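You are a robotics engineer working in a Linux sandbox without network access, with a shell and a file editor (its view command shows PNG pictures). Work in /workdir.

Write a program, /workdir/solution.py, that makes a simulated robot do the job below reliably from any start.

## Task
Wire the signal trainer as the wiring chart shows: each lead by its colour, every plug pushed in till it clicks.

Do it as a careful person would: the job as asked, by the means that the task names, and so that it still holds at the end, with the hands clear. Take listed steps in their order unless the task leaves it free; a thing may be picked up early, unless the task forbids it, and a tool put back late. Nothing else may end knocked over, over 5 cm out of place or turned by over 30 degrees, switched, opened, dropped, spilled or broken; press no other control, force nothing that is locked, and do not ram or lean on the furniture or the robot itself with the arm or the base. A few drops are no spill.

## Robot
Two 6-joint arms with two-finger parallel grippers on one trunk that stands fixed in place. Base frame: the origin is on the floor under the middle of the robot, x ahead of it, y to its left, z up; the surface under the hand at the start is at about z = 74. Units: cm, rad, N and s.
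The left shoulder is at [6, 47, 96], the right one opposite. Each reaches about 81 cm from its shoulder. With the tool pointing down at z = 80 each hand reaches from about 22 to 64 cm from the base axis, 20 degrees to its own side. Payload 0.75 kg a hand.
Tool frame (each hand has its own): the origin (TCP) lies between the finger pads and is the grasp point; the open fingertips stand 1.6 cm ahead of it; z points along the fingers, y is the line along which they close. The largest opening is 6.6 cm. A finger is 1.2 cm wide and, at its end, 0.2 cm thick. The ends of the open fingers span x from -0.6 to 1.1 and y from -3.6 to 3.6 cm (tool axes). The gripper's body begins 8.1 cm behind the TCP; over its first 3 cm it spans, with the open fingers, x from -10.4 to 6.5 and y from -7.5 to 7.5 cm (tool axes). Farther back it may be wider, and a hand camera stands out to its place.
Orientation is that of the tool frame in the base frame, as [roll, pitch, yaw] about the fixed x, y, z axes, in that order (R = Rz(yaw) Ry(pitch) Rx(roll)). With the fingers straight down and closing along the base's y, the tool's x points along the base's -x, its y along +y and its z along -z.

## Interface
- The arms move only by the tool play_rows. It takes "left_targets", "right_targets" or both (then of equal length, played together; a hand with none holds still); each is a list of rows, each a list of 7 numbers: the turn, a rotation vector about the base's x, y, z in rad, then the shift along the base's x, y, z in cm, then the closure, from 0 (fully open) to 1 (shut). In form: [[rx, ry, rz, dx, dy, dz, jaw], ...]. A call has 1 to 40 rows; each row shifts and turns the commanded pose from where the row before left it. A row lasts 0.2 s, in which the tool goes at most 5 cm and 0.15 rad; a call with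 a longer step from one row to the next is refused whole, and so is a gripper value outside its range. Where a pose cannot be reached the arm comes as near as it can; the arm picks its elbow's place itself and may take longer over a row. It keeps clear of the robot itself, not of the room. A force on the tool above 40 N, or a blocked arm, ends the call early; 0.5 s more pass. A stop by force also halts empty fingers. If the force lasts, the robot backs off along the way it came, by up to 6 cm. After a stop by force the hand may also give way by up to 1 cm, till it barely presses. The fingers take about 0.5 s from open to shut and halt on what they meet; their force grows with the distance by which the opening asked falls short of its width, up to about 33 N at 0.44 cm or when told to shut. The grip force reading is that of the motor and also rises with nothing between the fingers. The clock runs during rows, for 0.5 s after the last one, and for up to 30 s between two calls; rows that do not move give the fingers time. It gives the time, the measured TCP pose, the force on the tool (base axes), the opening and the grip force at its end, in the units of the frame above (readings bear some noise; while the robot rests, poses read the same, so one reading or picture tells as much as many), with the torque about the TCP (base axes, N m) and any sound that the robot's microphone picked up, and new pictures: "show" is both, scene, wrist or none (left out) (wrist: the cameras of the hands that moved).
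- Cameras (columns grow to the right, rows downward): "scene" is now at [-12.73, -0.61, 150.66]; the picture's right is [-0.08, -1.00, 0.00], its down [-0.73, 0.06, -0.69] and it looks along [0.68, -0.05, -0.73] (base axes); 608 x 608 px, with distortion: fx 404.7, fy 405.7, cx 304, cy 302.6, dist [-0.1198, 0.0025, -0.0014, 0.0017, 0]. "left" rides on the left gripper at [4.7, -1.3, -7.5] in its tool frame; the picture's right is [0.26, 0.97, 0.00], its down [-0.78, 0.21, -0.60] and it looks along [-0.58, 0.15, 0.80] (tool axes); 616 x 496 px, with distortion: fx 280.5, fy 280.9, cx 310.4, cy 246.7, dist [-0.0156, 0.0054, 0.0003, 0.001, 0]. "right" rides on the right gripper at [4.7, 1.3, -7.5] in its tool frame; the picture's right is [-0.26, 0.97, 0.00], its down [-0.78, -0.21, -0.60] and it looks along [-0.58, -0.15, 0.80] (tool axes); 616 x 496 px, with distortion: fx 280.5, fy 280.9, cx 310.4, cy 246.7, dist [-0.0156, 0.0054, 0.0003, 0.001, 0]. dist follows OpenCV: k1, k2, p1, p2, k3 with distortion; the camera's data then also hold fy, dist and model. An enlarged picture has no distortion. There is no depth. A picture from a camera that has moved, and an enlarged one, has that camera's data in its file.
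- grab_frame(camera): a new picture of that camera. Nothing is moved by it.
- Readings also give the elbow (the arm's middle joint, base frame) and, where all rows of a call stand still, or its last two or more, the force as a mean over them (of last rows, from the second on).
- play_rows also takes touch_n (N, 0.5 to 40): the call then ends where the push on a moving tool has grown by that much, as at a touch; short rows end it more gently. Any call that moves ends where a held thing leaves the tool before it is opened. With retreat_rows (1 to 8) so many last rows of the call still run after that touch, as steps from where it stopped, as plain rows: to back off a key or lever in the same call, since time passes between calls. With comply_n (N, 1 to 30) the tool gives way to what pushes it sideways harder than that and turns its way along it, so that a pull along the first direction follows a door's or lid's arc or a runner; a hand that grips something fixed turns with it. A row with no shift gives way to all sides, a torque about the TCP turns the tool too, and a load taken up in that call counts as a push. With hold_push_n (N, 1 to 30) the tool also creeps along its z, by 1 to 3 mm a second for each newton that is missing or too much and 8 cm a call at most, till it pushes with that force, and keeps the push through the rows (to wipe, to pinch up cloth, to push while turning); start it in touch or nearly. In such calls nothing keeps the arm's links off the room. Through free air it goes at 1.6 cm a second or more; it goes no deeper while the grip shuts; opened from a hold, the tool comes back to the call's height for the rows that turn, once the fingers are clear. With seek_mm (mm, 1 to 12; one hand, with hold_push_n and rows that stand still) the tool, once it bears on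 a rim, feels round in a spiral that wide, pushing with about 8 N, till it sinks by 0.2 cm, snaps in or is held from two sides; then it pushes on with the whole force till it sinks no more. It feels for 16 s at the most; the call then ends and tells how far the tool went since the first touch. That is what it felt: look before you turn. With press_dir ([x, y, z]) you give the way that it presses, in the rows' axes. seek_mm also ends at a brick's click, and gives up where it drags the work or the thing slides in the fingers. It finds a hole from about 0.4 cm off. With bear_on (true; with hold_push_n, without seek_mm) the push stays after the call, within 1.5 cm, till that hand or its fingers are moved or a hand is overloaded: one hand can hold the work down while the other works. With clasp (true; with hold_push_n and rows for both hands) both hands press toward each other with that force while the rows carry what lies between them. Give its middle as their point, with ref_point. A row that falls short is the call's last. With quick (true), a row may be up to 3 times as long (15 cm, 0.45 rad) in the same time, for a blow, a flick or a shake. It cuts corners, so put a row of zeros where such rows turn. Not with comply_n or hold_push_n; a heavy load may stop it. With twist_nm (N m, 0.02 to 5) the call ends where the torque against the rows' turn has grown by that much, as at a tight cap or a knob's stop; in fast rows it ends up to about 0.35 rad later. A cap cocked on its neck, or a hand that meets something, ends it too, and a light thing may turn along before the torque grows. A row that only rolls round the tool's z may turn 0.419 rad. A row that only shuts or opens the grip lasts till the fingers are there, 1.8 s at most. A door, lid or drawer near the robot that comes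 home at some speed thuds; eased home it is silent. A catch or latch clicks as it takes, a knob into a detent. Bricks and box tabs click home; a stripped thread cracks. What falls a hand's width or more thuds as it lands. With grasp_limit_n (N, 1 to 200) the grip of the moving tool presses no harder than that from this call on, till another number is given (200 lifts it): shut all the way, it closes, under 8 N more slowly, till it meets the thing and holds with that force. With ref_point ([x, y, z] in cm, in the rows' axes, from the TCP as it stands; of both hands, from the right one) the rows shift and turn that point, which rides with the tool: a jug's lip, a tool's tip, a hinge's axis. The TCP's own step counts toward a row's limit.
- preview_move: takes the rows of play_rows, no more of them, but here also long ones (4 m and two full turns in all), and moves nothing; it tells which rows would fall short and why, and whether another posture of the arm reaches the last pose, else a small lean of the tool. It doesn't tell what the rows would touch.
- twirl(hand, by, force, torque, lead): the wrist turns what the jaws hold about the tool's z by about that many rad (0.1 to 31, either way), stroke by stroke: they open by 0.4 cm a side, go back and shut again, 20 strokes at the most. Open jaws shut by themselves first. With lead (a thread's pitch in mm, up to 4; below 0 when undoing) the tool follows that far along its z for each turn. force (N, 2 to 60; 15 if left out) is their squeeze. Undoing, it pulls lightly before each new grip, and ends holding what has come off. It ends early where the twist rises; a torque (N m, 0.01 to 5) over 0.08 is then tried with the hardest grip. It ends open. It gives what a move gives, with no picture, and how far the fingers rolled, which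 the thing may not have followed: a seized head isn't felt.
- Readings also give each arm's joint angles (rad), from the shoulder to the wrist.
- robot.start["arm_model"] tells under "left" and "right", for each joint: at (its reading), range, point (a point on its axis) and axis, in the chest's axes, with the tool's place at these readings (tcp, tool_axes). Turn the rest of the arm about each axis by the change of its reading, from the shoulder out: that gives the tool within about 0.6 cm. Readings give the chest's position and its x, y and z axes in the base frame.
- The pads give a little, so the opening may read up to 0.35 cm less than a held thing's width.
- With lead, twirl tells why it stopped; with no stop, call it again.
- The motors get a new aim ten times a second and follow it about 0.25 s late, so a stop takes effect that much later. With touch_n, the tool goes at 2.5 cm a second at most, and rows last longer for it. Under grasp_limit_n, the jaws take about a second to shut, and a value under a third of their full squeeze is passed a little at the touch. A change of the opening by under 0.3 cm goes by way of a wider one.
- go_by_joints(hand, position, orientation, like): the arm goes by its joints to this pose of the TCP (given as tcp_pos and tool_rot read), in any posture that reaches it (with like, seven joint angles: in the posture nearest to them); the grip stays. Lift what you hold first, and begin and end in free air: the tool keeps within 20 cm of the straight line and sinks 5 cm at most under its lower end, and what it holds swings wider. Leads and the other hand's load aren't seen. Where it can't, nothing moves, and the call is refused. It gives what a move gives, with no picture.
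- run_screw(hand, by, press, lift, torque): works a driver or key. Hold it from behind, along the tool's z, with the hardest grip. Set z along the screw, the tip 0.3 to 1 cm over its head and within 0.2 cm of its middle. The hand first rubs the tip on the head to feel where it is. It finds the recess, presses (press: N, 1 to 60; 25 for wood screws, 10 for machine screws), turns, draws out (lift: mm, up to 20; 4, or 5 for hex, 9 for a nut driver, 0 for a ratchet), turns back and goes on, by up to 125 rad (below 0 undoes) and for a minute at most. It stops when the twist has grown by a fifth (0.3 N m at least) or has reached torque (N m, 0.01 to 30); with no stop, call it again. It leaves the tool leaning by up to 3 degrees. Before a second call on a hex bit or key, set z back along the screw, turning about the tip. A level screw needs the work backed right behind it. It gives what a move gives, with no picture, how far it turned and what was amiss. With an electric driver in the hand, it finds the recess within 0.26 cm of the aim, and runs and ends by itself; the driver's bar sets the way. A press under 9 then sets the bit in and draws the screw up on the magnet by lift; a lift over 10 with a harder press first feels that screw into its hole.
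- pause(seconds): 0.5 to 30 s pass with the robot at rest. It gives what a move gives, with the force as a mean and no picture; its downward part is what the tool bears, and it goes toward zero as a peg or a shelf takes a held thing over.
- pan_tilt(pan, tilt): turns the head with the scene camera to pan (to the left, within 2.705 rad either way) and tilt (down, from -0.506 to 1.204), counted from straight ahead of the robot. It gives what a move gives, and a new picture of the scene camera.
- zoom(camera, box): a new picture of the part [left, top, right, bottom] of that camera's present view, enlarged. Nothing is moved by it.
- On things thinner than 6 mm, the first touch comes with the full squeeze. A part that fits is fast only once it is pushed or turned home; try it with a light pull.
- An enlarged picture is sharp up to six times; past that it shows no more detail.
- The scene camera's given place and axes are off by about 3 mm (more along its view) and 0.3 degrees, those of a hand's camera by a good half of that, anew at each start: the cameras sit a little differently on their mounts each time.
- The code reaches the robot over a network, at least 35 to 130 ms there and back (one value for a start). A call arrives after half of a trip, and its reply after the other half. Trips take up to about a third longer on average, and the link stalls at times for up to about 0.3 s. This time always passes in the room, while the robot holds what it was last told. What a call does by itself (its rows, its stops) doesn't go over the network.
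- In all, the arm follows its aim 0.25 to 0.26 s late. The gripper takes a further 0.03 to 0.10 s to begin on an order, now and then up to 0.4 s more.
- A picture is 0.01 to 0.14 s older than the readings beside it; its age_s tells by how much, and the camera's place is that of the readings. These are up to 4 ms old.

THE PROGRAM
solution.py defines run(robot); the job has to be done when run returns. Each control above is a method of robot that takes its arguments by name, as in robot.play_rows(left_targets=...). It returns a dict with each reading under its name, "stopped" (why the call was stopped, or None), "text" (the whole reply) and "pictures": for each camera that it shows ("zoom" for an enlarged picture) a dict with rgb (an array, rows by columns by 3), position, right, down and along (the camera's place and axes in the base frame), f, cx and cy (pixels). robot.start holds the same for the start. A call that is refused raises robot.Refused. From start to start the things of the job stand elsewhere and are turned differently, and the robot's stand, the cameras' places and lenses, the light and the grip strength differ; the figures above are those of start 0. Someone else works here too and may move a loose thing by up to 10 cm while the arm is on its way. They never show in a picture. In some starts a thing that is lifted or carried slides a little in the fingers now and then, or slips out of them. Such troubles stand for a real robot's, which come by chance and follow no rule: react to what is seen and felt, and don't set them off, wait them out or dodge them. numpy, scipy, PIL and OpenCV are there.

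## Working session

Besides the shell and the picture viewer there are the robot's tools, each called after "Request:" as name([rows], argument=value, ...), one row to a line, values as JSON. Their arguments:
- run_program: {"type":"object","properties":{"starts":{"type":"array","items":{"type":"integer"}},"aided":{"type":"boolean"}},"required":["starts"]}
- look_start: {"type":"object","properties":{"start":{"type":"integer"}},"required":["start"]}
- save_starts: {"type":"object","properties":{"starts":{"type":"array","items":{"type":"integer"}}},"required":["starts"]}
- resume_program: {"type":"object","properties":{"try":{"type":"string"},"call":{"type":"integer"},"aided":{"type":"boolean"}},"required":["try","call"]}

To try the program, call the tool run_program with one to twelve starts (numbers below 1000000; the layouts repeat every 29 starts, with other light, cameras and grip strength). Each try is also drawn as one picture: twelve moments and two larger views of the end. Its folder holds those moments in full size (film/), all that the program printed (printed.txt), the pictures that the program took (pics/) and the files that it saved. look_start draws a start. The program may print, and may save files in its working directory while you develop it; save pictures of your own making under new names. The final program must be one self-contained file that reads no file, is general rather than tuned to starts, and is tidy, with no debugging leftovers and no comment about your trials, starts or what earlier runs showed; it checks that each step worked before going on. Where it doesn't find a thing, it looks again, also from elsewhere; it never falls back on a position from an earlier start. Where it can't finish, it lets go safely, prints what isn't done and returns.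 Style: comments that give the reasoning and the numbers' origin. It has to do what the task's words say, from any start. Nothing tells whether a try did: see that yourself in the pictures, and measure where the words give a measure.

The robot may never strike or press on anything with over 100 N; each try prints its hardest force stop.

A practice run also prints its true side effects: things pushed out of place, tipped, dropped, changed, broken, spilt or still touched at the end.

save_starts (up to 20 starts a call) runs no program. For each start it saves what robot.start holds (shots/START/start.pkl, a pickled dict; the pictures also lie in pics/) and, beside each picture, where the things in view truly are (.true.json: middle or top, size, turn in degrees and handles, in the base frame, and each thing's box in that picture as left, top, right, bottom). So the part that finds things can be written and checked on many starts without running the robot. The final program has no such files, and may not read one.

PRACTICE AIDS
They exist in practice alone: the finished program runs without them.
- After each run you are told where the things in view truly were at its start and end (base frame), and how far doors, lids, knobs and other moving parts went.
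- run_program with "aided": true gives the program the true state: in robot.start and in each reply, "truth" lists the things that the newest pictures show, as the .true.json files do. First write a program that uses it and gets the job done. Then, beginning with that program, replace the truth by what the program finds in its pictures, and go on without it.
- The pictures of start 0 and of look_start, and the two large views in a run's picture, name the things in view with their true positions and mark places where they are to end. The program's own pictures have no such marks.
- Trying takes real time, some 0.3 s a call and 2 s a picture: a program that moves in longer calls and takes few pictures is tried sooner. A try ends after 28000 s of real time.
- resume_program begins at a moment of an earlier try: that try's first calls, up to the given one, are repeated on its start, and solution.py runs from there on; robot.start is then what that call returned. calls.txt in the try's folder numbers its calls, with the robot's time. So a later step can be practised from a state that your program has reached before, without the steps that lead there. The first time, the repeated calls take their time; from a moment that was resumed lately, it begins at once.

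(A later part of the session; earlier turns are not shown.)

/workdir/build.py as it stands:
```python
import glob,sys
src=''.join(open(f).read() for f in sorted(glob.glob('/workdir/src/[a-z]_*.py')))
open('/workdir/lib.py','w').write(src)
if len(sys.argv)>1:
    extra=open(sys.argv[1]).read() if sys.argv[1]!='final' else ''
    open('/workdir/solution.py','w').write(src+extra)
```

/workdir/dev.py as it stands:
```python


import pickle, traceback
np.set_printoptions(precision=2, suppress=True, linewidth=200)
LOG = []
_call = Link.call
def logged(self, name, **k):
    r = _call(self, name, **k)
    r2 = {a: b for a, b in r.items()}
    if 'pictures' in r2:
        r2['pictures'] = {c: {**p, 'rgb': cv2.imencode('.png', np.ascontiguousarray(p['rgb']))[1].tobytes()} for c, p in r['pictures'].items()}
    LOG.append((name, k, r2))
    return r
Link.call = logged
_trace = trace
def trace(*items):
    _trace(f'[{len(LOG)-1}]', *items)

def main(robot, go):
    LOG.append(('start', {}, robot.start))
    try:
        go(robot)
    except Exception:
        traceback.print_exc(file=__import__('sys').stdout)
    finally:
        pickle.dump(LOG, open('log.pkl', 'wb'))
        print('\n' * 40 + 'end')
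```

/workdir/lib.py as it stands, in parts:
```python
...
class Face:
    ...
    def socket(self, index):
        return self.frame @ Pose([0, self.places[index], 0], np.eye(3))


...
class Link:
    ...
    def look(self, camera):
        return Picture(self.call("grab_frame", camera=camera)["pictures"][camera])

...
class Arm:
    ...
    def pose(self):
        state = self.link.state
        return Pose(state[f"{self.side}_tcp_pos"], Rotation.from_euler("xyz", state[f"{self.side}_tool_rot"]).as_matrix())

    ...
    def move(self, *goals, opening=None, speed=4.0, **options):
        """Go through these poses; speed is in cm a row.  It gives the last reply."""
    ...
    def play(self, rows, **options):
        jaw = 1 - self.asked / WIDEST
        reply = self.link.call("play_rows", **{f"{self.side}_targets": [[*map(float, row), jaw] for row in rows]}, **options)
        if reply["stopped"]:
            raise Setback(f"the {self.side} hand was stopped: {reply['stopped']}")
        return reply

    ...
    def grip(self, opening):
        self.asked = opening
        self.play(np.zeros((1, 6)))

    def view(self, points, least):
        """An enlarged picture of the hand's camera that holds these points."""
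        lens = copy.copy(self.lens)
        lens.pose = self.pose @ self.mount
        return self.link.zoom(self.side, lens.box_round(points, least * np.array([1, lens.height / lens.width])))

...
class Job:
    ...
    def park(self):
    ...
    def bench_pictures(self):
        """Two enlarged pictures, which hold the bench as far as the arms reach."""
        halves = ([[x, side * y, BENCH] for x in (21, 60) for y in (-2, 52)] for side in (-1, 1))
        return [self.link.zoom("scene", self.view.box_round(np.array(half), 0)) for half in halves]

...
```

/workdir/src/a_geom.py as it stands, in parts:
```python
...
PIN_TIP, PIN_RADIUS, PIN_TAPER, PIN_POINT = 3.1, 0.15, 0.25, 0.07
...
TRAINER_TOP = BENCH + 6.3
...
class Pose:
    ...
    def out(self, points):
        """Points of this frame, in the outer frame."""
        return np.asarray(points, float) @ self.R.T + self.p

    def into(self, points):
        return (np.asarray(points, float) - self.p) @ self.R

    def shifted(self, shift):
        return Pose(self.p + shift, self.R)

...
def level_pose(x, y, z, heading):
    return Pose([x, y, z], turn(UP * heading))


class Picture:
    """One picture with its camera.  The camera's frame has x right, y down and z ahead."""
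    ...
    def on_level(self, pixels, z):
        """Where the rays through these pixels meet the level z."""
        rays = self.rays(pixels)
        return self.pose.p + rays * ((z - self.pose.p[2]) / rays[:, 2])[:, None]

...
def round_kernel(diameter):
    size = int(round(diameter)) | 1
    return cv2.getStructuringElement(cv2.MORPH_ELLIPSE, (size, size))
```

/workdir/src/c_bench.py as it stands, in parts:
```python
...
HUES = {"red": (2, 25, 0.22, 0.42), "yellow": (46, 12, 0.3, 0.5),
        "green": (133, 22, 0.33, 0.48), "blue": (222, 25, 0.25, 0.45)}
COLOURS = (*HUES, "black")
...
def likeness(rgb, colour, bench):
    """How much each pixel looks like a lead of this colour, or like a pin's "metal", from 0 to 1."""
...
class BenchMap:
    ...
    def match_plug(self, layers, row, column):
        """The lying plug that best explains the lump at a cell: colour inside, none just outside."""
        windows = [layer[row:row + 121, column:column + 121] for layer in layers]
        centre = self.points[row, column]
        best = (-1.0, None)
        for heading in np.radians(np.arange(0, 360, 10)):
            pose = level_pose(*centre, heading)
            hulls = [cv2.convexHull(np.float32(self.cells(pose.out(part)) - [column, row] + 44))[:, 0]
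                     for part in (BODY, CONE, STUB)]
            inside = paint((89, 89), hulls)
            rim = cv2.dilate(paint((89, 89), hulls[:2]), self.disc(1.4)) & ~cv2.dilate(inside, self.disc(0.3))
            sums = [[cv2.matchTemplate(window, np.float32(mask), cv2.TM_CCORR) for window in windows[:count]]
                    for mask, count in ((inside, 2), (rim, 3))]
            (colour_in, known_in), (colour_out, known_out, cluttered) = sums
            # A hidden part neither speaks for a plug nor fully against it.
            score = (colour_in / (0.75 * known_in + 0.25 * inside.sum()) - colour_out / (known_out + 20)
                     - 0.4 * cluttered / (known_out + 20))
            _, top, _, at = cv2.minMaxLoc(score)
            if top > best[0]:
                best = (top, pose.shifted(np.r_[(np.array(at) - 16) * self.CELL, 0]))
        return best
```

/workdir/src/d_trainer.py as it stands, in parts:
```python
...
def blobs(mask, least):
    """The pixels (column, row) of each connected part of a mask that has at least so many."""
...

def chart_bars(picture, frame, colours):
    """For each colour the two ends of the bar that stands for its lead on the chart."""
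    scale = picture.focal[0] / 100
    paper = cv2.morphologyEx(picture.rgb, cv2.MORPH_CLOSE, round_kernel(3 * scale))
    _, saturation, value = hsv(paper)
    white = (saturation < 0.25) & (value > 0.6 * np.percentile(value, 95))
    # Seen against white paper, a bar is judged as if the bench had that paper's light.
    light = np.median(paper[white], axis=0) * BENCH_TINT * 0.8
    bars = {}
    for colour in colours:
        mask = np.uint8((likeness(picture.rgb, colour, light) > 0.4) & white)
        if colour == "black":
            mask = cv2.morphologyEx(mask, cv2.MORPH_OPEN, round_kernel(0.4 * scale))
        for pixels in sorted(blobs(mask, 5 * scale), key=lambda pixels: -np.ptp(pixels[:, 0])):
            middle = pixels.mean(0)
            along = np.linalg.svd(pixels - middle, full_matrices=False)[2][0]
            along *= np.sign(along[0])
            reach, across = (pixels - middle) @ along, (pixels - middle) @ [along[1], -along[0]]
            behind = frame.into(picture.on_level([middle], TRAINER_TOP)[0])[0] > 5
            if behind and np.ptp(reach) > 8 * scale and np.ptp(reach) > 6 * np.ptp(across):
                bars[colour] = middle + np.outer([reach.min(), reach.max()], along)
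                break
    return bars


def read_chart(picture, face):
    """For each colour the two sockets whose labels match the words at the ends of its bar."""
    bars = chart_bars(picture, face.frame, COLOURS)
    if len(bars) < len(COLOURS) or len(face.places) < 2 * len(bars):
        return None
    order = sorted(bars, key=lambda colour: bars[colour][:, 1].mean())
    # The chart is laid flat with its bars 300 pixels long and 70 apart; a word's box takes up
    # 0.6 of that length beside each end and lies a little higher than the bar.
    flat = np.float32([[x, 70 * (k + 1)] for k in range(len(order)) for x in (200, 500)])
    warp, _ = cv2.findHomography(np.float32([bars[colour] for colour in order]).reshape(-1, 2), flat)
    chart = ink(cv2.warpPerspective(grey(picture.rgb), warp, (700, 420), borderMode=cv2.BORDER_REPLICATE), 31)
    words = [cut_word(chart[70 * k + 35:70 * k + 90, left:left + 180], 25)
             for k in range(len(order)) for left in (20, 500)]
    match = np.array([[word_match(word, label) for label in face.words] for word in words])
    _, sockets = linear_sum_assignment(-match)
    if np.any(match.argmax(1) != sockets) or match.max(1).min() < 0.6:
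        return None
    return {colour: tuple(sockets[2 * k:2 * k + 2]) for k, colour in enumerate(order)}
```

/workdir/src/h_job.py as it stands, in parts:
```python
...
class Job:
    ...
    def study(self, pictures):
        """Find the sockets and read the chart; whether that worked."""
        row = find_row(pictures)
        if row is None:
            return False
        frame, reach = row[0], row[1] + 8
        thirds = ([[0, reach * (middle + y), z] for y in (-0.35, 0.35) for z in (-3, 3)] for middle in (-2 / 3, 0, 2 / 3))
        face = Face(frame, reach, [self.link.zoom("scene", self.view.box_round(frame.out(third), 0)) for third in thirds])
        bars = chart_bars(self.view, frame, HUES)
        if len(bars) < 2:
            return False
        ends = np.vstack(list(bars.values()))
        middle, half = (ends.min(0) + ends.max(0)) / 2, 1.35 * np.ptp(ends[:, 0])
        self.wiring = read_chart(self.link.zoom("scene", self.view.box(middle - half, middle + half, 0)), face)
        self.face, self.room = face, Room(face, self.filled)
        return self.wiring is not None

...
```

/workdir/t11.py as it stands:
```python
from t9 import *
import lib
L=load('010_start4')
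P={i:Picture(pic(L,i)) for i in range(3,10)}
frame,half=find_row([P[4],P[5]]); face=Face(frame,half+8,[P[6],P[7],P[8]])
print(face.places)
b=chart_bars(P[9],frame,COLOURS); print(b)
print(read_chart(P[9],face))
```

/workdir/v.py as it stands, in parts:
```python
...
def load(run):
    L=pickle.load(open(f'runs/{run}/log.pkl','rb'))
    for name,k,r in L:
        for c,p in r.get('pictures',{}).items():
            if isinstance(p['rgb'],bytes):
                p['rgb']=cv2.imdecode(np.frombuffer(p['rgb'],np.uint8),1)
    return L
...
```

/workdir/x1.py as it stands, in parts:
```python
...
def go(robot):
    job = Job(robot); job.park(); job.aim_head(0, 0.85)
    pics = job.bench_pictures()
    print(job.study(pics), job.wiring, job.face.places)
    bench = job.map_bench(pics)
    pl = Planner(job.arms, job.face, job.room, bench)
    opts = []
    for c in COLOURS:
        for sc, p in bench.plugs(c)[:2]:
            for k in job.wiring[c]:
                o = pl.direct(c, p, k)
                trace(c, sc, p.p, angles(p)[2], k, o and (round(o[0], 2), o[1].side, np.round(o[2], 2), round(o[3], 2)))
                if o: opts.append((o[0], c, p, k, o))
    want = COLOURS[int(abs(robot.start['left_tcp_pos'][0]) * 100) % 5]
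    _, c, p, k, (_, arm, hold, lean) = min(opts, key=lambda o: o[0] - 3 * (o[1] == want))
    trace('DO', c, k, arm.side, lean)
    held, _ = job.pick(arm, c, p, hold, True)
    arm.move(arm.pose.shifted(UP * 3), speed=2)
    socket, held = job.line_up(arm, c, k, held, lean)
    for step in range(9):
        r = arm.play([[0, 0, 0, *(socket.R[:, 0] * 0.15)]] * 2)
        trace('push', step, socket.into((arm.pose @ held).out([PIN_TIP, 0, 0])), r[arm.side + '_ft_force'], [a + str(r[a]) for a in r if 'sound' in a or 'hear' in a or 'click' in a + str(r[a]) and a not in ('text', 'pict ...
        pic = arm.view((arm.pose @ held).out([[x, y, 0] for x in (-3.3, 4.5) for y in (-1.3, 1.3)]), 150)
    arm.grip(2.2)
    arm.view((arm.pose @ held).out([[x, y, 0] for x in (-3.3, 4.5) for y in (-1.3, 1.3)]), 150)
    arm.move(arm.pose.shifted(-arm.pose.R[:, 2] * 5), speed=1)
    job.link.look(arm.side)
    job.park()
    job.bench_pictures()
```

```bash
cd /workdir; python3 - <<'EOF'
import re
p='src/d_trainer.py'; s=open(p).read()
old=s[s.index("    bars = {}\n    for colour in colours:"):s.index("def read_chart")]
new='''    found = {}
    for colour in COLOURS:
        mask = np.uint8((likeness(picture.rgb, colour, light) > 0.4) & white)
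        if colour == "black":
            mask = cv2.morphologyEx(mask, cv2.MORPH_OPEN, round_kernel(0.4 * scale))
        for pixels in blobs(mask, 5 * scale):
            middle = pixels.mean(0)
            along = np.linalg.svd(pixels - middle, full_matrices=False)[2][0]
            along *= np.sign(along[0])
            reach, across = (pixels - middle) @ along, (pixels - middle) @ [along[1], -along[0]]
            behind = frame.into(picture.on_level([middle], TRAINER_TOP)[0])[0] > 5
            if behind and np.ptp(reach) > 8 * scale and np.ptp(reach) > 6 * np.ptp(across):
                found.setdefault(colour, []).append(middle + np.outer([reach.min(), reach.max()], along))

    # The bars stand one under the other, which other stripes on the wall do not.
    def stack(first):
        length = np.ptp(first[:, 0])
        return {colour: ends for colour in found for ends in found[colour]
                if np.all(abs(ends - first) < [0.2 * length, 1.2 * length])}

    return max((stack(ends) for colour in found for ends in found[colour]), key=len, default={})


'''
s=s.replace(old,new).replace("def chart_bars(picture, frame, colours):","def chart_bars(picture, frame):").replace("chart_bars(picture, face.frame, COLOURS)","chart_bars(picture, face.frame)")
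open(p,'w').write(s)
p='src/h_job.py'; s=open(p).read()
s=s.replace("chart_bars(self.view, frame, HUES)","chart_bars(self.view, frame)")
open(p,'w').write(s)
p='src/c_bench.py'; s=open(p).read()
s=s.replace("best = (-1.0, None)","best = (-np.inf, None)")
open(p,'w').write(s)
EOF
python3 build.py; sed -i 's/frame,COLOURS)/frame)/' t11.py; python3 t11.py
cat > t12.py <<'EOF'
from t9 import *
for s in range(29):
    st=pickle.load(open(f'shots/{s}/start.pkl','rb'))
    P=Picture(st['pictures']['scene'])
    b=chart_bars(P,level_pose(54.4,0,77.25,0))
    print(s,{c:np.round(e[:,0]).tolist() for c,e in b.items()})
EOF
python3 t12.py
```

```text
[ 27.25  21.    14.8    8.4    3.85  -0.7   -5.5  -10.05 -14.55 -21.   -27.25]
{'red': array([[202.06, 252.  ],
       [416.36, 238.86]]), 'yellow': array([[213.02, 346.28],
       [421.5 , 332.6 ]]), 'green': array([[218.39, 391.71],
       [423.92, 377.75]]), 'blue': array([[207.3 , 299.78],
       [419.03, 286.41]]), 'black': array([[223.06, 435.92],
       [426.97, 421.61]])}
{'red': (np.int64(0), np.int64(4)), 'blue': (np.int64(1), np.int64(5)), 'yellow': (np.int64(2), np.int64(3)), 'green': (np.int64(6), np.int64(10)), 'black': (np.int64(8), np.int64(9))}
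0 {'red': [280.0, 352.0], 'yellow': [280.0, 342.0], 'green': [282.0, 346.0], 'blue': [281.0, 351.0]}
1 {'red': [289.0, 362.0], 'yellow': [286.0, 358.0], 'green': [285.0, 355.0], 'blue': [287.0, 360.0]}
2 {'red': [329.0, 400.0], 'yellow': [326.0, 395.0], 'blue': [328.0, 397.0]}
3 {'yellow': [262.0, 301.0], 'black': [262.0, 301.0]}
4 {'red': [218.0, 288.0], 'yellow': [233.0, 290.0], 'green': [226.0, 283.0], 'blue': [231.0, 289.0]}
5 {'red': [234.0, 308.0], 'yellow': [238.0, 310.0], 'blue': [236.0, 309.0]}
6 {'red': [234.0, 298.0], 'yellow': [241.0, 299.0], 'green': [247.0, 298.0], 'blue': [244.0, 298.0]}
7 {'red': [298.0, 368.0], 'yellow': [296.0, 364.0], 'blue': [297.0, 366.0]}
8 {'red': [317.0, 389.0], 'yellow': [312.0, 382.0], 'blue': [315.0, 385.0]}
9 {'red': [277.0, 353.0], 'yellow': [277.0, 351.0], 'green': [277.0, 349.0], 'blue': [277.0, 352.0]}
10 {'red': [294.0, 365.0], 'yellow': [292.0, 362.0], 'blue': [295.0, 363.0]}
11 {'red': [249.0, 321.0], 'yellow': [250.0, 320.0], 'blue': [250.0, 320.0]}
12 {'red': [308.0, 382.0], 'yellow': [306.0, 379.0], 'green': [307.0, 377.0], 'blue': [307.0, 380.0]}
13 {'red': [253.0, 303.0], 'blue': [254.0, 302.0]}
14 {'red': [259.0, 328.0], 'yellow': [260.0, 327.0], 'green': [260.0, 327.0], 'blue': [259.0, 328.0]}
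15 {'red': [232.0, 304.0], 'yellow': [232.0, 302.0], 'blue': [233.0, 303.0]}
16 {'red': [256.0, 329.0], 'yellow': [259.0, 331.0], 'green': [266.0, 331.0], 'blue': [258.0, 330.0]}
17 {'red': [277.0, 353.0], 'yellow': [290.0, 352.0], 'green': [289.0, 351.0], 'blue': [278.0, 352.0]}
18 {'red': [349.0, 424.0], 'yellow': [345.0, 417.0], 'blue': [347.0, 420.0]}
19 {'red': [197.0, 257.0], 'yellow': [202.0, 262.0], 'green': [197.0, 263.0], 'blue': [203.0, 259.0]}
20 {'red': [242.0, 316.0], 'yellow': [243.0, 313.0], 'blue': [251.0, 313.0]}
21 {'red': [329.0, 390.0], 'yellow': [327.0, 382.0], 'blue': [329.0, 385.0]}
22 {'red': [212.0, 281.0], 'yellow': [217.0, 285.0], 'blue': [215.0, 282.0]}
23 {'red': [281.0, 355.0], 'yellow': [280.0, 352.0], 'green': [280.0, 349.0], 'blue': [281.0, 353.0]}
24 {'red': [273.0, 318.0], 'yellow': [275.0, 318.0], 'blue': [274.0, 312.0]}
25 {'red': [288.0, 361.0], 'blue': [288.0, 361.0]}
26 {'red': [316.0, 388.0], 'blue': [316.0, 387.0]}
27 {'red': [243.0, 319.0], 'yellow': [245.0, 319.0], 'blue': [244.0, 318.0]}
28 {'red': [299.0, 369.0], 'yellow': [298.0, 367.0], 'blue': [299.0, 367.0]}
```

```bash
cd /workdir; python3 - <<'EOF'
s=open('x1.py').read()
i=s.index("    for step in range(9):")
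s=s[:i]+'''    def tip():
        return socket.into((arm.pose @ held).out([PIN_TIP, 0, 0]))
    def show(tag, r):
        trace(tag, tip(), r[arm.side + '_ft_force'], r[arm.side + '_opening'], {a: r[a] for a in r if a not in robot.start and a not in ('text', 'pictures', 'truth') and 'mean force' not in a}, 'click' in r['text'])
    def nudge(to):
        return arm.move(arm.pose.shifted(socket.R @ (np.array(to) - tip())), speed=0.6)
    for _ in range(4):
        if np.hypot(*tip()[1:]) < 0.07:
            break
        show('aim', nudge([-0.2, 0, 0]))
    show('in', nudge([0.35, 0, 0]))
    for _ in range(4):
        if tip()[0] > 0.15:
            break
        show('slide', nudge([tip()[0] + 0.1, 0, 0]))
    box = lambda: (arm.pose @ held).out([[x, y, 0] for x in (-3.3, 4.5) for y in (-1.3, 1.3)])
    arm.view(box(), 150)
    pushed = 0
    try:
        for step in range(14):
            r = arm.play([[0, 0, 0, *(socket.R[:, 0] * 0.25)]])
            show('push', r)
            if step % 3 == 2:
                arm.view(box(), 150)
            if 'click' in r['text']:
                print(r['text'])
                break
    except Setback as e:
        print(e)
    arm.view(box(), 150)
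    for step in range(7):
        show('pull', arm.play([[0, 0, 0, *(socket.R[:, 0] * -0.25)]]))
    arm.view(box(), 150)
    show('back', arm.play([[0, 0, 0, *(socket.R[:, 0] * 0.6)]]))
    arm.grip(2.2)
    show('open', job.link.state)
    arm.view(box(), 150)
    arm.move(arm.pose.shifted(-arm.pose.R[:, 2] * 5), speed=1)
    job.link.look(arm.side)
    job.park()
    job.bench_pictures()
'''
open('x1.py','w').write(s)
EOF
sed -i "s/print('\\\\n' \* 40 + 'end')/print(' ' * 1600 + 'end')/" dev.py x1.py; grep -n "end')" dev.py x1.py; python3 build.py x1.py
```

```text
dev.py:27:        print(' ' * 1600 + 'end')
x1.py:27:        print(' ' * 1600 + 'end')
```

Request:
run_program(starts=[0,1,4,16], aided=true)

```text
start 0: the program ran to its end; ended at 76 s after 64 calls; force stops 1, the hardest at 40 N; side effects: none; picture: runs/011_start0/film.png
truly, at the start (base frame, cm): yellow lead middle [25.0, 0.9, 74.3]; yellow plug middle [22.6, 22.8, 74.6], turned -44.0 degrees; yellow plug middle [27.0, -21.0, 74.6], turned -46.0 degrees; black lead middle [41.3, 6.7, 74.3]; black plug middle [39.9, 28.5, 74.6], turned -33.0 degrees; black plug middle [39.4, -15.3, 74.6], turned -46.0 degrees; red lead middle [35.7, -9.4, 74.3]; red plug middle [35.5, 12.6, 74.6], turned -93.0 degrees; red plug middle [35.6, -31.4, 74.6], turned -51.0 degrees; green lead middle [46.6, -12.0, 74.3]; green plug middle [45.0, 9.6, 74.6], turned -81.0 degrees; green plug middle [44.3, -33.8, 74.6], turned -79.0 degrees; blue lead middle [48.7, -4.8, 74.4]; blue plug middle [52.3, 15.7, 74.6], turned -155.0 degrees; blue plug middle [42.6, -25.2, 74.6], turned -172.0 degrees; flat card box lid flap middle [40.5, 37.2, 74.1], turned to 0.0 degrees (shut 90.0, open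 0.0)
truly, at the end (base frame, cm): yellow lead middle [32.3, 9.7, 74.4]; yellow plug middle [22.0, 27.2, 74.6], turned -41.0 degrees; yellow plug middle [51.1, 3.5, 74.7], turned 4.0 degrees; black lead middle [41.3, 6.7, 74.3]; black plug middle [39.9, 28.5, 74.6], turned 168.0 degrees; black plug middle [39.4, -15.3, 74.6], turned -25.0 degrees; red lead middle [35.7, -9.4, 74.3]; red plug middle [35.5, 12.6, 74.6], turned 151.0 degrees; red plug middle [35.6, -31.4, 74.6], turned -37.0 degrees; green lead middle [46.6, -12.0, 74.3]; green plug middle [45.0, 9.6, 74.6], turned 104.0 degrees; green plug middle [44.3, -33.8, 74.6], turned -99.0 degrees; blue lead middle [48.7, -4.8, 74.4]; blue plug middle [52.3, 15.7, 74.6], turned -155.0 degrees; blue plug middle [42.6, -25.2, 74.6], turned -173.0 degrees; flat card box right lid wing middle [29.8, 46.7, 74.1], turned to 0.0 degrees (shut 90.0, open 0.0)
truly, parts that move: flat card box lid flap turns from 90 (shut) to 0 (open) degrees: 0 at the start, 0 to 0 on the way, 0 at the end; flat card box right lid wing turns from 90 (shut) to 0 (open) degrees: 0 at the start, 0 to 0 on the way, 0 at the end
x and cy of its own': '', '5.89 times; it has an f, cx and cy of its own': '', '5.85 times; it has an f, cx and cy of its own': '', '2.91 times; it has an f, cx and cy of its own': '', 'taken': '', '2.97 times; it has an f, cx and cy of its own': '', '2.28 times; it has an f, cx and cy of its own': '', '1.68 times; it has an f, cx and cy of its own': '', '2.25 times; it has an f, cx and cy of its own': '', '5.80 times; it has an f, cx and cy of its own': '', '5.79 times; it has an f, cx and cy of its own': '', '5.81 times; it has an f, cx and cy of its own': '', '2.09 times; it has an f, cx and cy of its own':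 '', 'heard': 'pop', 'stops so far': '1, the hardest at 40 N', 'stopped in row 1 (right hand)': 'the force on the tool passed its limit at 40 N (the readings are from after the stop); the commanded pose is now the measured one'} False
[61]   travel right [ 30. -42. 100.] [-3.2]
                                                                                                                                                                                                                                                                                                                                                                                                                                                                                                                                                                                                                                                                                                                                                                                                                                                                                                                                                                                                                                                                                                                                                                                                                                                                                                                                                                                                                                                                                                                                                                                                                                                                end

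start 1: the program ran to its end; ended at 73 s after 62 calls; force stops 1, the hardest at 40 N; side effects: none; picture: runs/011_start1/film.png
truly, at the start (base frame, cm): yellow lead middle [25.7, -2.5, 74.3]; yellow plug middle [27.6, 19.5, 74.6], turned -55.0 degrees; yellow plug middle [23.5, -24.3, 74.6], turned -57.0 degrees; black lead middle [37.1, -6.7, 74.3]; black plug middle [31.6, 14.4, 74.6], turned -37.0 degrees; black plug middle [40.2, -28.4, 74.6], turned -55.0 degrees; red lead middle [35.9, -5.6, 74.4]; red plug middle [36.2, 15.9, 74.6], turned 29.0 degrees; red plug middle [33.5, -27.2, 74.6], turned -147.0 degrees; green lead middle [45.8, 10.1, 74.3]; green plug middle [47.1, 32.1, 74.6], turned -61.0 degrees; green plug middle [44.2, -11.8, 74.6], turned -57.0 degrees; blue lead middle [50.2, -7.4, 74.3]; blue plug middle [50.6, 14.6, 74.6], turned -51.0 degrees; blue plug middle [51.6, -29.3, 74.6], turned -56.0 degrees; flat card box lid flap middle [40.5, 42.2, 74.1], turned to 0.0 degrees (shut 90.0, open 0.0)
truly, at the end (base frame, cm): yellow lead middle [34.9, 4.0, 74.5]; yellow plug middle [51.3, 15.7, 76.5], turned -23.0 degrees; yellow plug middle [25.5, -15.3, 74.6], turned 168.0 degrees; black lead middle [37.2, -6.7, 74.3]; black plug middle [31.6, 14.5, 74.6], turned -44.0 degrees; black plug middle [40.2, -28.4, 74.6], turned -51.0 degrees; red lead middle [35.9, -5.6, 74.4]; red plug middle [36.2, 15.9, 74.6], turned 73.0 degrees; red plug middle [33.5, -27.2, 74.6], turned -148.0 degrees; green lead middle [45.8, 10.1, 74.3]; green plug middle [47.1, 32.1, 74.6], turned -61.0 degrees; green plug middle [44.2, -11.8, 74.6], turned -57.0 degrees; blue lead middle [50.2, -7.4, 74.3]; blue plug middle [50.6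, 14.6, 74.6], turned -43.0 degrees; blue plug middle [51.6, -29.3, 74.6], turned -56.0 degrees; solenoid coil middle [37.7, -39.8, 76.1], turned -93.0 degrees
truly, parts that move: flat card box lid flap turns from 90 (shut) to 0 (open) degrees: 0 at the start, 0 to 0 on the way, 0 at the end; flat card box right lid wing turns from 90 (shut) to 0 (open) degrees: 0 at the start, 0 to 0 on the way, 0 at the end
cx and cy of its own': '', '5.80 times; it has an f, cx and cy of its own': '', '5.89 times; it has an f, cx and cy of its own': '', '5.74 times; it has an f, cx and cy of its own': '', '2.92 times; it has an f, cx and cy of its own': '', 'taken': '', '2.28 times; it has an f, cx and cy of its own': '', '2.18 times; it has an f, cx and cy of its own': '', '2.27 times; it has an f, cx and cy of its own': '', '5.81 times; it has an f, cx and cy of its own': '', '5.83 times; it has an f, cx and cy of its own': '', '5.82 times; it has an f, cx and cy of its own': '', '2.09 times; it has an f, cx and cy of its own': '', 'heard': 'pop', 'stops so far': '1, the hardest at 40 N', 'stopped in row 1 (left hand)': 'the force on the tool passed its limit at 40 N (the readings are from after the stop); the commanded pose is now the measured one'} False
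[59]   travel left [ 30.  42. 100.] [-5.81]
                                                                                                                                                                                                                                                                                                                                                                                                                                                                                                                                                                                                                                                                                                                                                                                                                                                                                                                                                                                                                                                                                                                                                                                                                                                                                                                                                                                                                                                                                                                                                                                                                                                                end

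start 4: the program ran to its end; ended at 34 s after 20 calls; force stops 0; side effects: patch blue a is still touched; picture: runs/011_start4/film.png
truly, at the start (base frame, cm): yellow lead middle [24.3, 6.7, 74.3]; yellow plug middle [22.4, 28.6, 74.6], turned -45.0 degrees; yellow plug middle [25.9, -15.2, 74.6], turned -48.0 degrees; black lead middle [29.8, -2.5, 74.3]; black plug middle [31.6, 19.4, 74.6], turned -68.0 degrees; black plug middle [27.8, -24.4, 74.6], turned -65.0 degrees; red lead middle [46.9, -3.2, 74.3]; red plug middle [44.9, 18.6, 74.6], turned 160.0 degrees; red plug middle [48.2, -25.1, 74.6], turned -52.0 degrees; green lead middle [47.2, 11.9, 74.4]; green plug middle [52.8, 33.1, 74.6], turned -170.0 degrees; green plug middle [42.2, -9.3, 74.6], turned -8.0 degrees; blue lead middle [47.4, 17.3, 74.5]; blue plug middle [49.2, 39.0, 74.6], turned -168.0 degrees; blue plug middle [48.8, -4.7, 74.6], turned -39.0 degrees; solenoid coil middle [37.7, -34.8, 76.1], turned -93.0 degrees
truly, at the end (base frame, cm): yellow lead middle [24.3, 6.7, 74.3]; yellow plug middle [22.4, 28.6, 74.6], turned -45.0 degrees; yellow plug middle [25.9, -15.2, 74.6], turned -48.0 degrees; black lead middle [29.8, -2.5, 74.3]; black plug middle [31.6, 19.4, 74.6], turned -68.0 degrees; black plug middle [27.8, -24.4, 74.6], turned -65.0 degrees; red lead middle [46.8, -3.2, 74.3]; red plug middle [42.3, 18.0, 74.6], turned 26.0 degrees; red plug middle [48.2, -25.1, 74.6], turned 26.0 degrees; green lead middle [47.2, 11.9, 74.4]; green plug middle [52.8, 33.1, 74.6], turned 170.0 degrees; green plug middle [42.2, -9.3, 74.6], turned -11.0 degrees; blue lead middle [44.5, 14.1, 76.8]; blue plug middle [48.4, 26.0, 83.2], turned 89.0 degrees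; blue plug middle [49.2, -6.1, 74.6], turned -160.0 degrees; silencer middle [32.0, -50.5, 77.4], turned 90.0 degrees
truly, parts that move: flat card box lid flap turns from 90 (shut) to 0 (open) degrees: 0 at the start, 0 to 0 on the way, 0 at the end
9] black 0.68 [31.88 18.62 74.65] 80.0 9 None
[9] DO blue 1 left -0.26
[9]   travel left [49.01 37.46 84.49] [-3.8]
[11]   seen 0.97 [1.06 0.38 0.   0.   0.   0.  ]
[11]   hover fit [49.28 39.39 74.58] [ 0.2  0.4 71.9] 1.0
[13]   refit [-0.04 -0.18  0.15  0.88  0.32 -0.48] [ 1.   0.7 71.4] 0.91
[16]   refit [-0.04 -0.05  0.01  0.16 -0.33 -0.17] [ 1.2  0.4 71.3] 0.58
[16]   grasp miss [-0.16 -0.02 -0.12]
[17]   gripped 1.18
[18]   travel left [47.85 26.16 84.17] [-2.25]
Traceback (most recent call last):
  File "solution.py", line 1171, in main
    go(robot)
    ~~^^^^^^^
  File "solution.py", line 1199, in go
    socket, held = job.line_up(arm, c, k, held, lean)
                   ~~~~~~~~~~~^^^^^^^^^^^^^^^^^^^^^^^
  File "solution.py", line 1140, in line_up
    raise Setback("the hand's camera does not find the socket")
<run_path>.Setback: the hand's camera does not find the socket
                                                                                                                                                                                                                                                                                                                                                                                                                                                                                                                                                                                                                                                                                                                                                                                                                                                                                                                                                                                                                                                                                                                                                                                                                                                                                                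                                                                                                                                                                                                                                                                                                                                                                end

start 16: the program ran to its end; ended at 71 s after 61 calls; force stops 1, the hardest at 40 N; side effects: none; picture: runs/011_start16/film.png
truly, at the start (base frame, cm): yellow lead middle [27.4, -24.1, 74.3]; yellow plug middle [26.5, -2.1, 74.6], turned -48.0 degrees; yellow plug middle [28.0, -46.0, 74.6], turned -50.0 degrees; black lead middle [39.4, -18.4, 74.4]; black plug middle [31.2, 1.6, 74.6], turned -21.0 degrees; black plug middle [43.4, -39.9, 74.6], turned -33.0 degrees; red lead middle [35.1, -13.1, 74.3]; red plug middle [35.5, 8.7, 74.6], turned -87.0 degrees; red plug middle [33.6, -34.9, 74.6], turned -65.0 degrees; green lead middle [46.6, 0.6, 74.3]; green plug middle [40.4, 21.7, 74.6], turned -47.0 degrees; green plug middle [52.5, -20.6, 74.6], turned -44.0 degrees; blue lead middle [48.3, -19.3, 74.3]; blue plug middle [45.2, 2.5, 74.6], turned -55.0 degrees; blue plug middle [51.0, -41.1, 74.6], turned -59.0 degrees; solenoid coil middle [37.7, -49.8, 76.1], turned -93.0 degrees
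truly, at the end (base frame, cm): yellow lead middle [27.4, -24.1, 74.3]; yellow plug middle [26.5, -2.1, 74.6], turned -48.0 degrees; yellow plug middle [28.0, -46.0, 74.6], turned -50.0 degrees; black lead middle [38.5, -18.4, 74.4]; black plug middle [30.8, 2.1, 74.7], turned -69.0 degrees; black plug middle [43.4, -39.9, 74.6], turned 16.0 degrees; red lead middle [37.9, -6.3, 74.4]; red plug middle [36.7, 11.3, 74.6], turned -22.0 degrees; red plug middle [50.6, -5.2, 74.7], turned 39.0 degrees; green lead middle [46.6, 0.6, 74.3]; green plug middle [40.4, 21.7, 74.6], turned -41.0 degrees; green plug middle [52.5, -20.6, 74.6], turned -41.0 degrees; blue lead middle [48.3, -19.3, 74.3]; blue plug middle [45.2, 2.5, 74.6], turned -55.0 degrees; blue plug middle [51.0, -41.1, 74.6], turned -55.0 degrees; flat card box right lid wing middle [29.8, 41.7, 74.1], turned to 0.0 degrees (shut 90.0, open 0.0)
truly, parts that move: flat card box right lid wing turns from 90 (shut) to 0 (open) degrees: 0 at the start, 0 to 0 on the way, 0 at the end
 and cy of its own': '', '6.14 times; it has an f, cx and cy of its own': '', '3.10 times; it has an f, cx and cy of its own': '', 'taken': '', '2.90 times; it has an f, cx and cy of its own': '', '2.24 times; it has an f, cx and cy of its own': '', '2.06 times; it has an f, cx and cy of its own': '', '2.21 times; it has an f, cx and cy of its own': '', '5.77 times; it has an f, cx and cy of its own': '', '5.79 times; it has an f, cx and cy of its own': '', '5.82 times; it has an f, cx and cy of its own': '', '5.81 times; it has an f, cx and cy of its own': '', '2.08 times; it has an f, cx and cy of its own': '', 'heard': 'pop', 'stops so far': '1, the hardest at 40 N', 'stopped in row 1 (right hand)': 'the force on the tool passed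 its limit at 40 N (the readings are from after the stop); the commanded pose is now the measured one'} False
[58]   travel right [ 30. -42. 100.] [-3.77]
                                                                                                                                                                                                                                                                                                                                                                                                                                                                                                                                                                                                                                                                                                                                                                                                                                                                                                                                                                                                                                                                                                                                                                                                                                                                                                                                                                                                                                                                                                                                                                                                                                                                end
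```

```bash
cd /workdir; for s in 0 1 16; do echo == $s; grep -v '^ *$' runs/011_start$s/printed.txt | sed -n '/ DO /,$p' | sed -E "s/\{.*cy of its own': ''(, 'taken': '')?//" | cut -c1-230; done
```

```text
== 0
[9] DO yellow 3 right -0.52
[9]   travel right [ 28.47 -19.87  84.57] [-4.87]
[11]   seen 0.92 [ 0.85  0.49  0.    0.    0.   -0.17]
[11]   hover fit [ 27.58 -21.56  74.83] [  0.6  -0.2 -86. ] 0.99
[13]   refit [-0.15 -0.14  0.02  1.06 -0.56 -0.24] [  1.7  -0.7 -86.3] 0.89
[16]   refit [-0.06 -0.07  0.15  0.53  0.1   0.08] [  2.2  -0.6 -86.2] 0.95
[16]   grasp miss [-0.09 -0.09  0.05]
[17]   gripped 1.21
[18]   travel right [47.28  3.68 84.15] [-2.86]
[20]   socket [ 0.38 -0.36  0.17  0.    0.7  -2.34]
[22]   refit [ 0.14  0.08  0.02  2.62 -1.41  1.01] [33.1 -1.2 -1.9] 0.53
[23]   disc [ 0.08 -0.    0.04 -0.    0.35 -0.04] [-0.   1.1 -2.3] 0.99
[25]   disc [-0.01  0.02  0.04 -0.   -0.11 -0.13] [-0.   0.9 -2.4] 0.99
[25]   tip [-1.18  0.04 -0.12] [29.7  0.1 -0.1]
[27]   disc [ 0.01  0.02  0.03 -0.    0.01  0.01] [-0.   1.  -2.4] 0.97
[27]   tip [-0.63 -0.17 -0.13] [30.   0.2 -0.1]
[29]   disc [-0.03  0.04 -0.02 -0.    0.   -0.01] [-0.   1.  -2.4] 0.87
[29]   tip [-0.32  0.14  0.02] [30.2 -0.1  0.1]
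[30] aim [-0.22  0.07 -0.  ] [8.6, 11.0, -5.1] 1.21 {"right joints allow a turn about the tool's z of": [4.887, -1.047]} False
[31] in [ 0.09 -0.06  0.14] [-8.5, -9.6, -1.2] 1.21 {"right joints allow a turn about the tool's z of": [4.887, -1.047]} False
[32] slide [0.05 0.41 0.67] [-12.5, -13.3, 0.8] 1.21 {"right joints allow a turn about the tool's z of": [4.887, -1.047]} False
[33] slide [0.06 0.22 0.28] [4.1, 7.0, 1.5] 1.21 {"right joints allow a turn about the tool's z of": [4.887, -1.047]} False
[34] slide [ 0.1  -0.14 -0.23] [4.9, 8.3, 1.1] 1.21 {"right joints allow a turn about the tool's z of": [4.887, -1.047]} False
[35] slide [ 0.1  -0.05  0.05] [-14.6, -14.8, 1.4] 1.21 {"right joints allow a turn about the tool's z of": [5.061, -1.047]} False
[37] push [0.16 0.1  0.03] [-16.7, -17.4, 3.1] 1.21 {"right joints allow a turn about the tool's z of": [5.061, -1.047]} False
[38] push [ 0.36  0.15 -0.12] [-16.8, -15.4, 0.9] 1.21 {"right joints allow a turn about the tool's z of": [5.061, -1.047]} False
[39] push [ 0.54  0.17 -0.14] [-18.6, -18.7, 2.9] 1.21 {"right joints allow a turn about the tool's z of": [5.061, -1.047]} False
[41] push [ 0.77  0.17 -0.14] [-18.5, -16.4, 1.9] 1.21 {"right joints allow a turn about the tool's z of": [5.061, -1.047]} False
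[42] push [ 0.89  0.19 -0.13] [-21.0, -19.7, 3.2] 1.21 {"right joints allow a turn about the tool's z of": [5.061, -1.047]} False
[43] push [ 0.99  0.21 -0.14] [-23.1, -22.8, 4.7] 1.21 {"right joints allow a turn about the tool's z of": [5.061, -1.047]} False
[45] push [ 1.22  0.21 -0.13] [-22.9, -20.6, 6.5] 1.21 {"right joints allow a turn about the tool's z of": [5.061, -1.047]} False
[46] push [ 1.49  0.25 -0.15] [-23.5, -22.8, 5.8] 1.21 {"right joints allow a turn about the tool's z of": [5.061, -1.047], 'heard': 'snap'} False
the right hand was stopped: stopped in row 1 (right hand): the force on the tool passed its limit at 40 N (the readings are from after the stop); the commanded pose is now the measured one
[49] pull [ 1.49  0.22 -0.16] [9.2, 11.4, 1.8] 1.21 {"right joints allow a turn about the tool's z of": [5.061, -1.047], 'stops so far': '1, the hardest at 40 N'} False
[50] pull [ 1.49  0.19 -0.15] [13.7, 14.8, -0.6] 1.21 {"right joints allow a turn about the tool's z of": [5.061, -1.047], 'stops so far': '1, the hardest at 40 N'} False
[51] pull [ 1.48  0.2  -0.14] [15.0, 16.3, -2.1] 1.21 {"right joints allow a turn about the tool's z of": [5.061, -1.047], 'stops so far': '1, the hardest at 40 N'} False
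[52] pull [ 1.44  0.17 -0.12] [21.7, 22.9, -5.9] 1.21 {"right joints allow a turn about the tool's z of": [5.061, -1.047], 'stops so far': '1, the hardest at 40 N'} False
[53] pull [ 1.38  0.17 -0.14] [22.5, 21.9, -6.2] 1.21 {"right joints allow a turn about the tool's z of": [5.061, -1.047], 'stops so far': '1, the hardest at 40 N'} False
[54] pull [ 0.88  0.12 -0.14] [16.2, 17.4, -5.1] 1.21 {"right joints allow a turn about the tool's z of": [5.061, -1.047], 'stops so far': '1, the hardest at 40 N'} False
[55] pull [ 0.29  0.1  -0.18] [13.5, 15.1, -2.2] 1.21 {"right joints allow a turn about the tool's z of": [4.887, -1.047], 'heard': 'pop', 'stops so far': '1, the hardest at 40 N'} False
[57] back [ 0.19  0.16 -0.09] [-12.0, -13.5, 1.0] 1.21 {"right joints allow a turn about the tool's z of": [5.061, -1.047], 'stops so far': '1, the hardest at 40 N'} False
[58] open [0.27 0.36 0.2 ] [-11.0, -14.0, 2.3] 2.17 , 'heard': 'pop', 'stops so far': '1, the hardest at 40 N', 'stopped in row 1 (right hand)': 'the force on the tool passed its limit at 40 N (the readings are from after the stop
[61]   travel right [ 30. -42. 100.] [-3.2]
                                                                                                                                                                                                                                      
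== 1
[9] DO yellow 2 left -0.09
[9]   travel left [29.47 18.5  84.57] [-5.6]
[11]   seen 0.86 [-0.23  0.59  0.    0.    0.    0.17]
[11]   hover fit [27.28 19.41 74.37] [ 0.6  0.4 86.9] 0.94
[13]   refit [-0.04 -0.05  0.29 -0.73  0.62 -0.24] [-0.2  1.  86.6] 0.99
[16]   refit [-0.   -0.03  0.06 -1.71  0.03 -0.1 ] [-1.9  1.1 86.5] 0.84
[16]   grasp miss [-0.05  0.06 -0.21]
[17]   gripped 1.19
[18]   travel left [47.98 15.92 84.53] [-3.46]
[20]   socket [-0.76  0.28  0.18 -0.    0.4   2.1 ]
[22]   refit [ 0.01  0.12  0.11 -0.24 -0.75  0.94] [ 5.  -0.6  2.2] 0.51
[23]   disc [ 0.03  0.09  0.04 -0.01  0.1   0.16] [0.  0.5 2.3] 1.0
[25]   disc [-0.02 -0.09  0.    0.    0.02  0.03] [0.  0.5 2.3] 1.0
[25]   tip [-0.69 -0.19  0.18] [ 4.3 -0.7  0.1]
[27]   disc [ 0.    0.01  0.01  0.    0.04 -0.03] [0.  0.6 2.3] 1.0
[27]   tip [-0.68 -0.02  0.12] [ 4.9 -0.1  0. ]
[29]   disc [-0.02 -0.02 -0.01 -0.   -0.03  0.01] [0.  0.5 2.3] 0.96
[29]   tip [-0.39  0.04 -0.03] [4.9 0.1 0. ]
[30] in [ 0.24 -0.02 -0.12] [-8.9, 7.6, 1.1] 1.18 {"left joints allow a turn about the tool's z of": [1.047, -5.061]} False
[32] push [ 0.31 -0.02 -0.12] [-10.0, 7.7, 1.9] 1.18 {"left joints allow a turn about the tool's z of": [1.047, -5.061]} False
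[33] push [ 0.44 -0.02 -0.13] [-13.1, 8.7, 3.8] 1.18 {"left joints allow a turn about the tool's z of": [1.047, -5.061]} False
[34] push [ 0.77 -0.05 -0.14] [-13.0, 9.4, 2.9] 1.18 {"left joints allow a turn about the tool's z of": [1.047, -5.061]} False
[36] push [ 0.85 -0.05 -0.16] [-15.9, 10.5, 4.9] 1.18 {"left joints allow a turn about the tool's z of": [0.873, -5.061]} False
[37] push [ 0.94 -0.06 -0.15] [-17.0, 11.9, 7.0] 1.18 {"left joints allow a turn about the tool's z of": [0.873, -5.061]} False
[38] push [ 1.05 -0.11 -0.17] [-22.0, 13.4, 9.0] 1.18 {"left joints allow a turn about the tool's z of": [0.873, -5.061]} False
[40] push [ 1.42 -0.12 -0.16] [-19.6, 12.9, 7.1] 1.18 {"left joints allow a turn about the tool's z of": [0.873, -5.061], 'heard': 'snap'} False
[41] push [ 1.44 -0.14 -0.18] [-23.2, 15.9, 10.1] 1.18 {"left joints allow a turn about the tool's z of": [0.873, -5.061]} False
[42] push [ 1.45 -0.14 -0.22] [-27.7, 16.8, 11.7] 1.18 {"left joints allow a turn about the tool's z of": [0.873, -5.061]} False
[44] push [ 1.45 -0.14 -0.25] [-31.0, 18.7, 14.1] 1.19 {"left joints allow a turn about the tool's z of": [0.873, -5.061]} False
the left hand was stopped: stopped in row 1 (left hand): the force on the tool passed its limit at 40 N (the readings are from after the stop); the commanded pose is now the measured one
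[47] pull [ 1.41 -0.1  -0.24] [6.6, -6.8, 1.8] 1.19 {"left joints allow a turn about the tool's z of": [0.873, -5.061], 'stops so far': '1, the hardest at 40 N'} False
[48] pull [ 1.4  -0.08 -0.23] [11.4, -10.1, -2.6] 1.18 {"left joints allow a turn about the tool's z of": [0.873, -5.061], 'stops so far': '1, the hardest at 40 N'} False
[49] pull [ 1.4  -0.06 -0.23] [15.0, -11.0, -2.8] 1.18 {"left joints allow a turn about the tool's z of": [0.873, -5.061], 'stops so far': '1, the hardest at 40 N'} False
[50] pull [ 1.39 -0.04 -0.22] [19.6, -13.6, -4.5] 1.18 {"left joints allow a turn about the tool's z of": [1.047, -5.061], 'stops so far': '1, the hardest at 40 N'} False
[51] pull [ 1.17 -0.01 -0.22] [18.3, -13.7, -5.3] 1.18 {"left joints allow a turn about the tool's z of": [1.047, -5.061], 'stops so far': '1, the hardest at 40 N'} False
[52] pull [ 1.05 -0.   -0.23] [18.7, -13.0, -5.1] 1.18 {"left joints allow a turn about the tool's z of": [1.047, -5.061], 'stops so far': '1, the hardest at 40 N'} False
[53] pull [ 0.34  0.03 -0.27] [9.0, -8.2, -2.4] 1.18 {"left joints allow a turn about the tool's z of": [1.047, -5.061], 'heard': 'pop', 'stops so far': '1, the hardest at 40 N'} False
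[55] back [ 0.18 -0.03 -0.19] [-8.5, 8.5, 0.2] 1.18 {"left joints allow a turn about the tool's z of": [1.047, -5.061], 'stops so far': '1, the hardest at 40 N'} False
[56] open [ 0.17 -0.07 -0.19] [-6.8, 5.2, 0.8] 2.15 , 'heard': 'pop', 'stops so far': '1, the hardest at 40 N', 'stopped in row 1 (left hand)': 'the force on the tool passed its limit at 40 N (the readings are from after the stop)
[59]   travel left [ 30.  42. 100.] [-5.81]
                                                                                                                                                                                                                                      
== 16
[9] DO red 4 right -0.17
[9]   travel right [ 33.5  -34.54  84.49] [-6.25]
[11]   seen 0.91 [-0.12 -0.88  0.    0.    0.   -0.17]
[11]   hover fit [ 32.64 -35.16  74.46] [ -0.6  -0.3 -97.4] 0.92
[13]   refit [ 0.15  0.25  0.08 -1.36 -0.03 -0.29] [ -1.9  -0.3 -97.7] 0.85
[16]   refit [ 0.01  0.12  0.07  0.68 -0.24 -0.05] [ -1.3  -0.6 -97.7] 0.7
[16]   grasp miss [ 0.05  0.07 -0.13]
[17]   gripped 1.17
[18]   travel right [47.2  -5.96 84.2 ] [-5.62]
[20]   socket [ 0.07 -1.16 -0.56  0.    3.03 -4.41]
[22]   refit [ 0.03  0.02  0.02  3.23  0.17 -0.64] [13.1  2.9 -4.9] 0.57
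[23]   disc [ 0.34 -0.1   0.19 -0.    0.09 -0.43] [-0.1  3.1 -4.8] 0.96
[25]   disc [-0.1   0.15  0.04  0.    0.07  0.12] [-0.1  3.2 -4.7] 0.96
[25]   tip [-1.13 -0.11 -0.08] [10.2 -0.1 -0.5]
[27]   disc [-0.03  0.05  0.01  0.    0.02  0.02] [-0.1  3.2 -4.7] 0.96
[27]   tip [-0.68 -0.03 -0.05] [9.8 0.  0.1]
[29]   disc [0.   0.05 0.03 0.   0.01 0.05] [-0.1  3.2 -4.6] 0.87
[29]   tip [-0.3   0.01 -0.04] [9.8 0.  0. ]
[30] in [ 0.2   0.1  -0.12] [-9.9, -10.6, 2.8] 1.16 {"right joints allow a turn about the tool's z of": [5.061, -1.047]} False
[32] push [ 0.33  0.12 -0.14] [-9.1, -7.9, 3.2] 1.16 {"right joints allow a turn about the tool's z of": [5.061, -1.047]} False
[33] push [ 0.44  0.14 -0.11] [-13.7, -13.2, 5.7] 1.16 {"right joints allow a turn about the tool's z of": [5.061, -1.047]} False
[34] push [ 0.71  0.16 -0.12] [-12.4, -12.8, 4.1] 1.16 {"right joints allow a turn about the tool's z of": [5.061, -1.047]} False
[36] push [ 0.81  0.17 -0.11] [-17.0, -14.7, 6.0] 1.16 {"right joints allow a turn about the tool's z of": [5.061, -1.047]} False
[37] push [ 0.92  0.22 -0.09] [-19.0, -16.3, 6.9] 1.16 {"right joints allow a turn about the tool's z of": [5.061, -1.047]} False
[38] push [ 1.02  0.25 -0.13] [-21.8, -17.3, 9.6] 1.17 {"right joints allow a turn about the tool's z of": [5.061, -1.047]} False
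[40] push [ 1.16  0.31 -0.22] [-20.8, -18.2, 9.9] 1.17 {"right joints allow a turn about the tool's z of": [5.061, -1.047]} False
[41] push [ 1.39  0.31 -0.2 ] [-21.6, -17.7, 9.2] 1.17 {"right joints allow a turn about the tool's z of": [5.061, -0.873], 'heard': 'snap'} False
[42] push [ 1.39  0.33 -0.22] [-27.2, -22.2, 12.6] 1.17 {"right joints allow a turn about the tool's z of": [5.061, -0.873]} False
the right hand was stopped: stopped in row 1 (right hand): the force on the tool passed its limit at 40 N (the readings are from after the stop); the commanded pose is now the measured one
[46] pull [ 1.36  0.29 -0.23] [9.3, 9.1, 2.0] 1.17 {"right joints allow a turn about the tool's z of": [5.061, -1.047], 'stops so far': '1, the hardest at 40 N'} False
[47] pull [ 1.36  0.26 -0.22] [12.0, 11.6, -0.9] 1.17 {"right joints allow a turn about the tool's z of": [5.061, -1.047], 'stops so far': '1, the hardest at 40 N'} False
[48] pull [ 1.34  0.24 -0.21] [15.4, 14.5, -1.8] 1.16 {"right joints allow a turn about the tool's z of": [5.061, -1.047], 'stops so far': '1, the hardest at 40 N'} False
[49] pull [ 1.34  0.19 -0.21] [20.5, 18.6, -5.5] 1.16 {"right joints allow a turn about the tool's z of": [5.061, -1.047], 'stops so far': '1, the hardest at 40 N'} False
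[50] pull [ 1.32  0.15 -0.2 ] [22.3, 19.3, -6.3] 1.16 {"right joints allow a turn about the tool's z of": [5.061, -1.047], 'stops so far': '1, the hardest at 40 N'} False
[51] pull [ 1.14  0.14 -0.2 ] [21.8, 20.2, -7.0] 1.16 {"right joints allow a turn about the tool's z of": [5.061, -1.047], 'stops so far': '1, the hardest at 40 N'} False
[52] pull [ 0.74  0.1  -0.26] [14.7, 12.5, -5.3] 1.16 {"right joints allow a turn about the tool's z of": [4.887, -1.047], 'stops so far': '1, the hardest at 40 N'} False
[54] back [ 0.26  0.11 -0.29] [-6.7, -9.1, 0.2] 1.16 {"right joints allow a turn about the tool's z of": [5.061, -1.047], 'heard': 'pop', 'stops so far': '1, the hardest at 40 N'} False
[55] open [ 0.32  0.15 -0.09] [-8.9, -10.4, 0.9] 2.19 , 'heard': 'pop', 'stops so far': '1, the hardest at 40 N', 'stopped in row 1 (right hand)': 'the force on the tool passed its limit at 40 N (the readings are from after the st
[58]   travel right [ 30. -42. 100.] [-3.77]
                                                                                                                                                                                                                                      
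```

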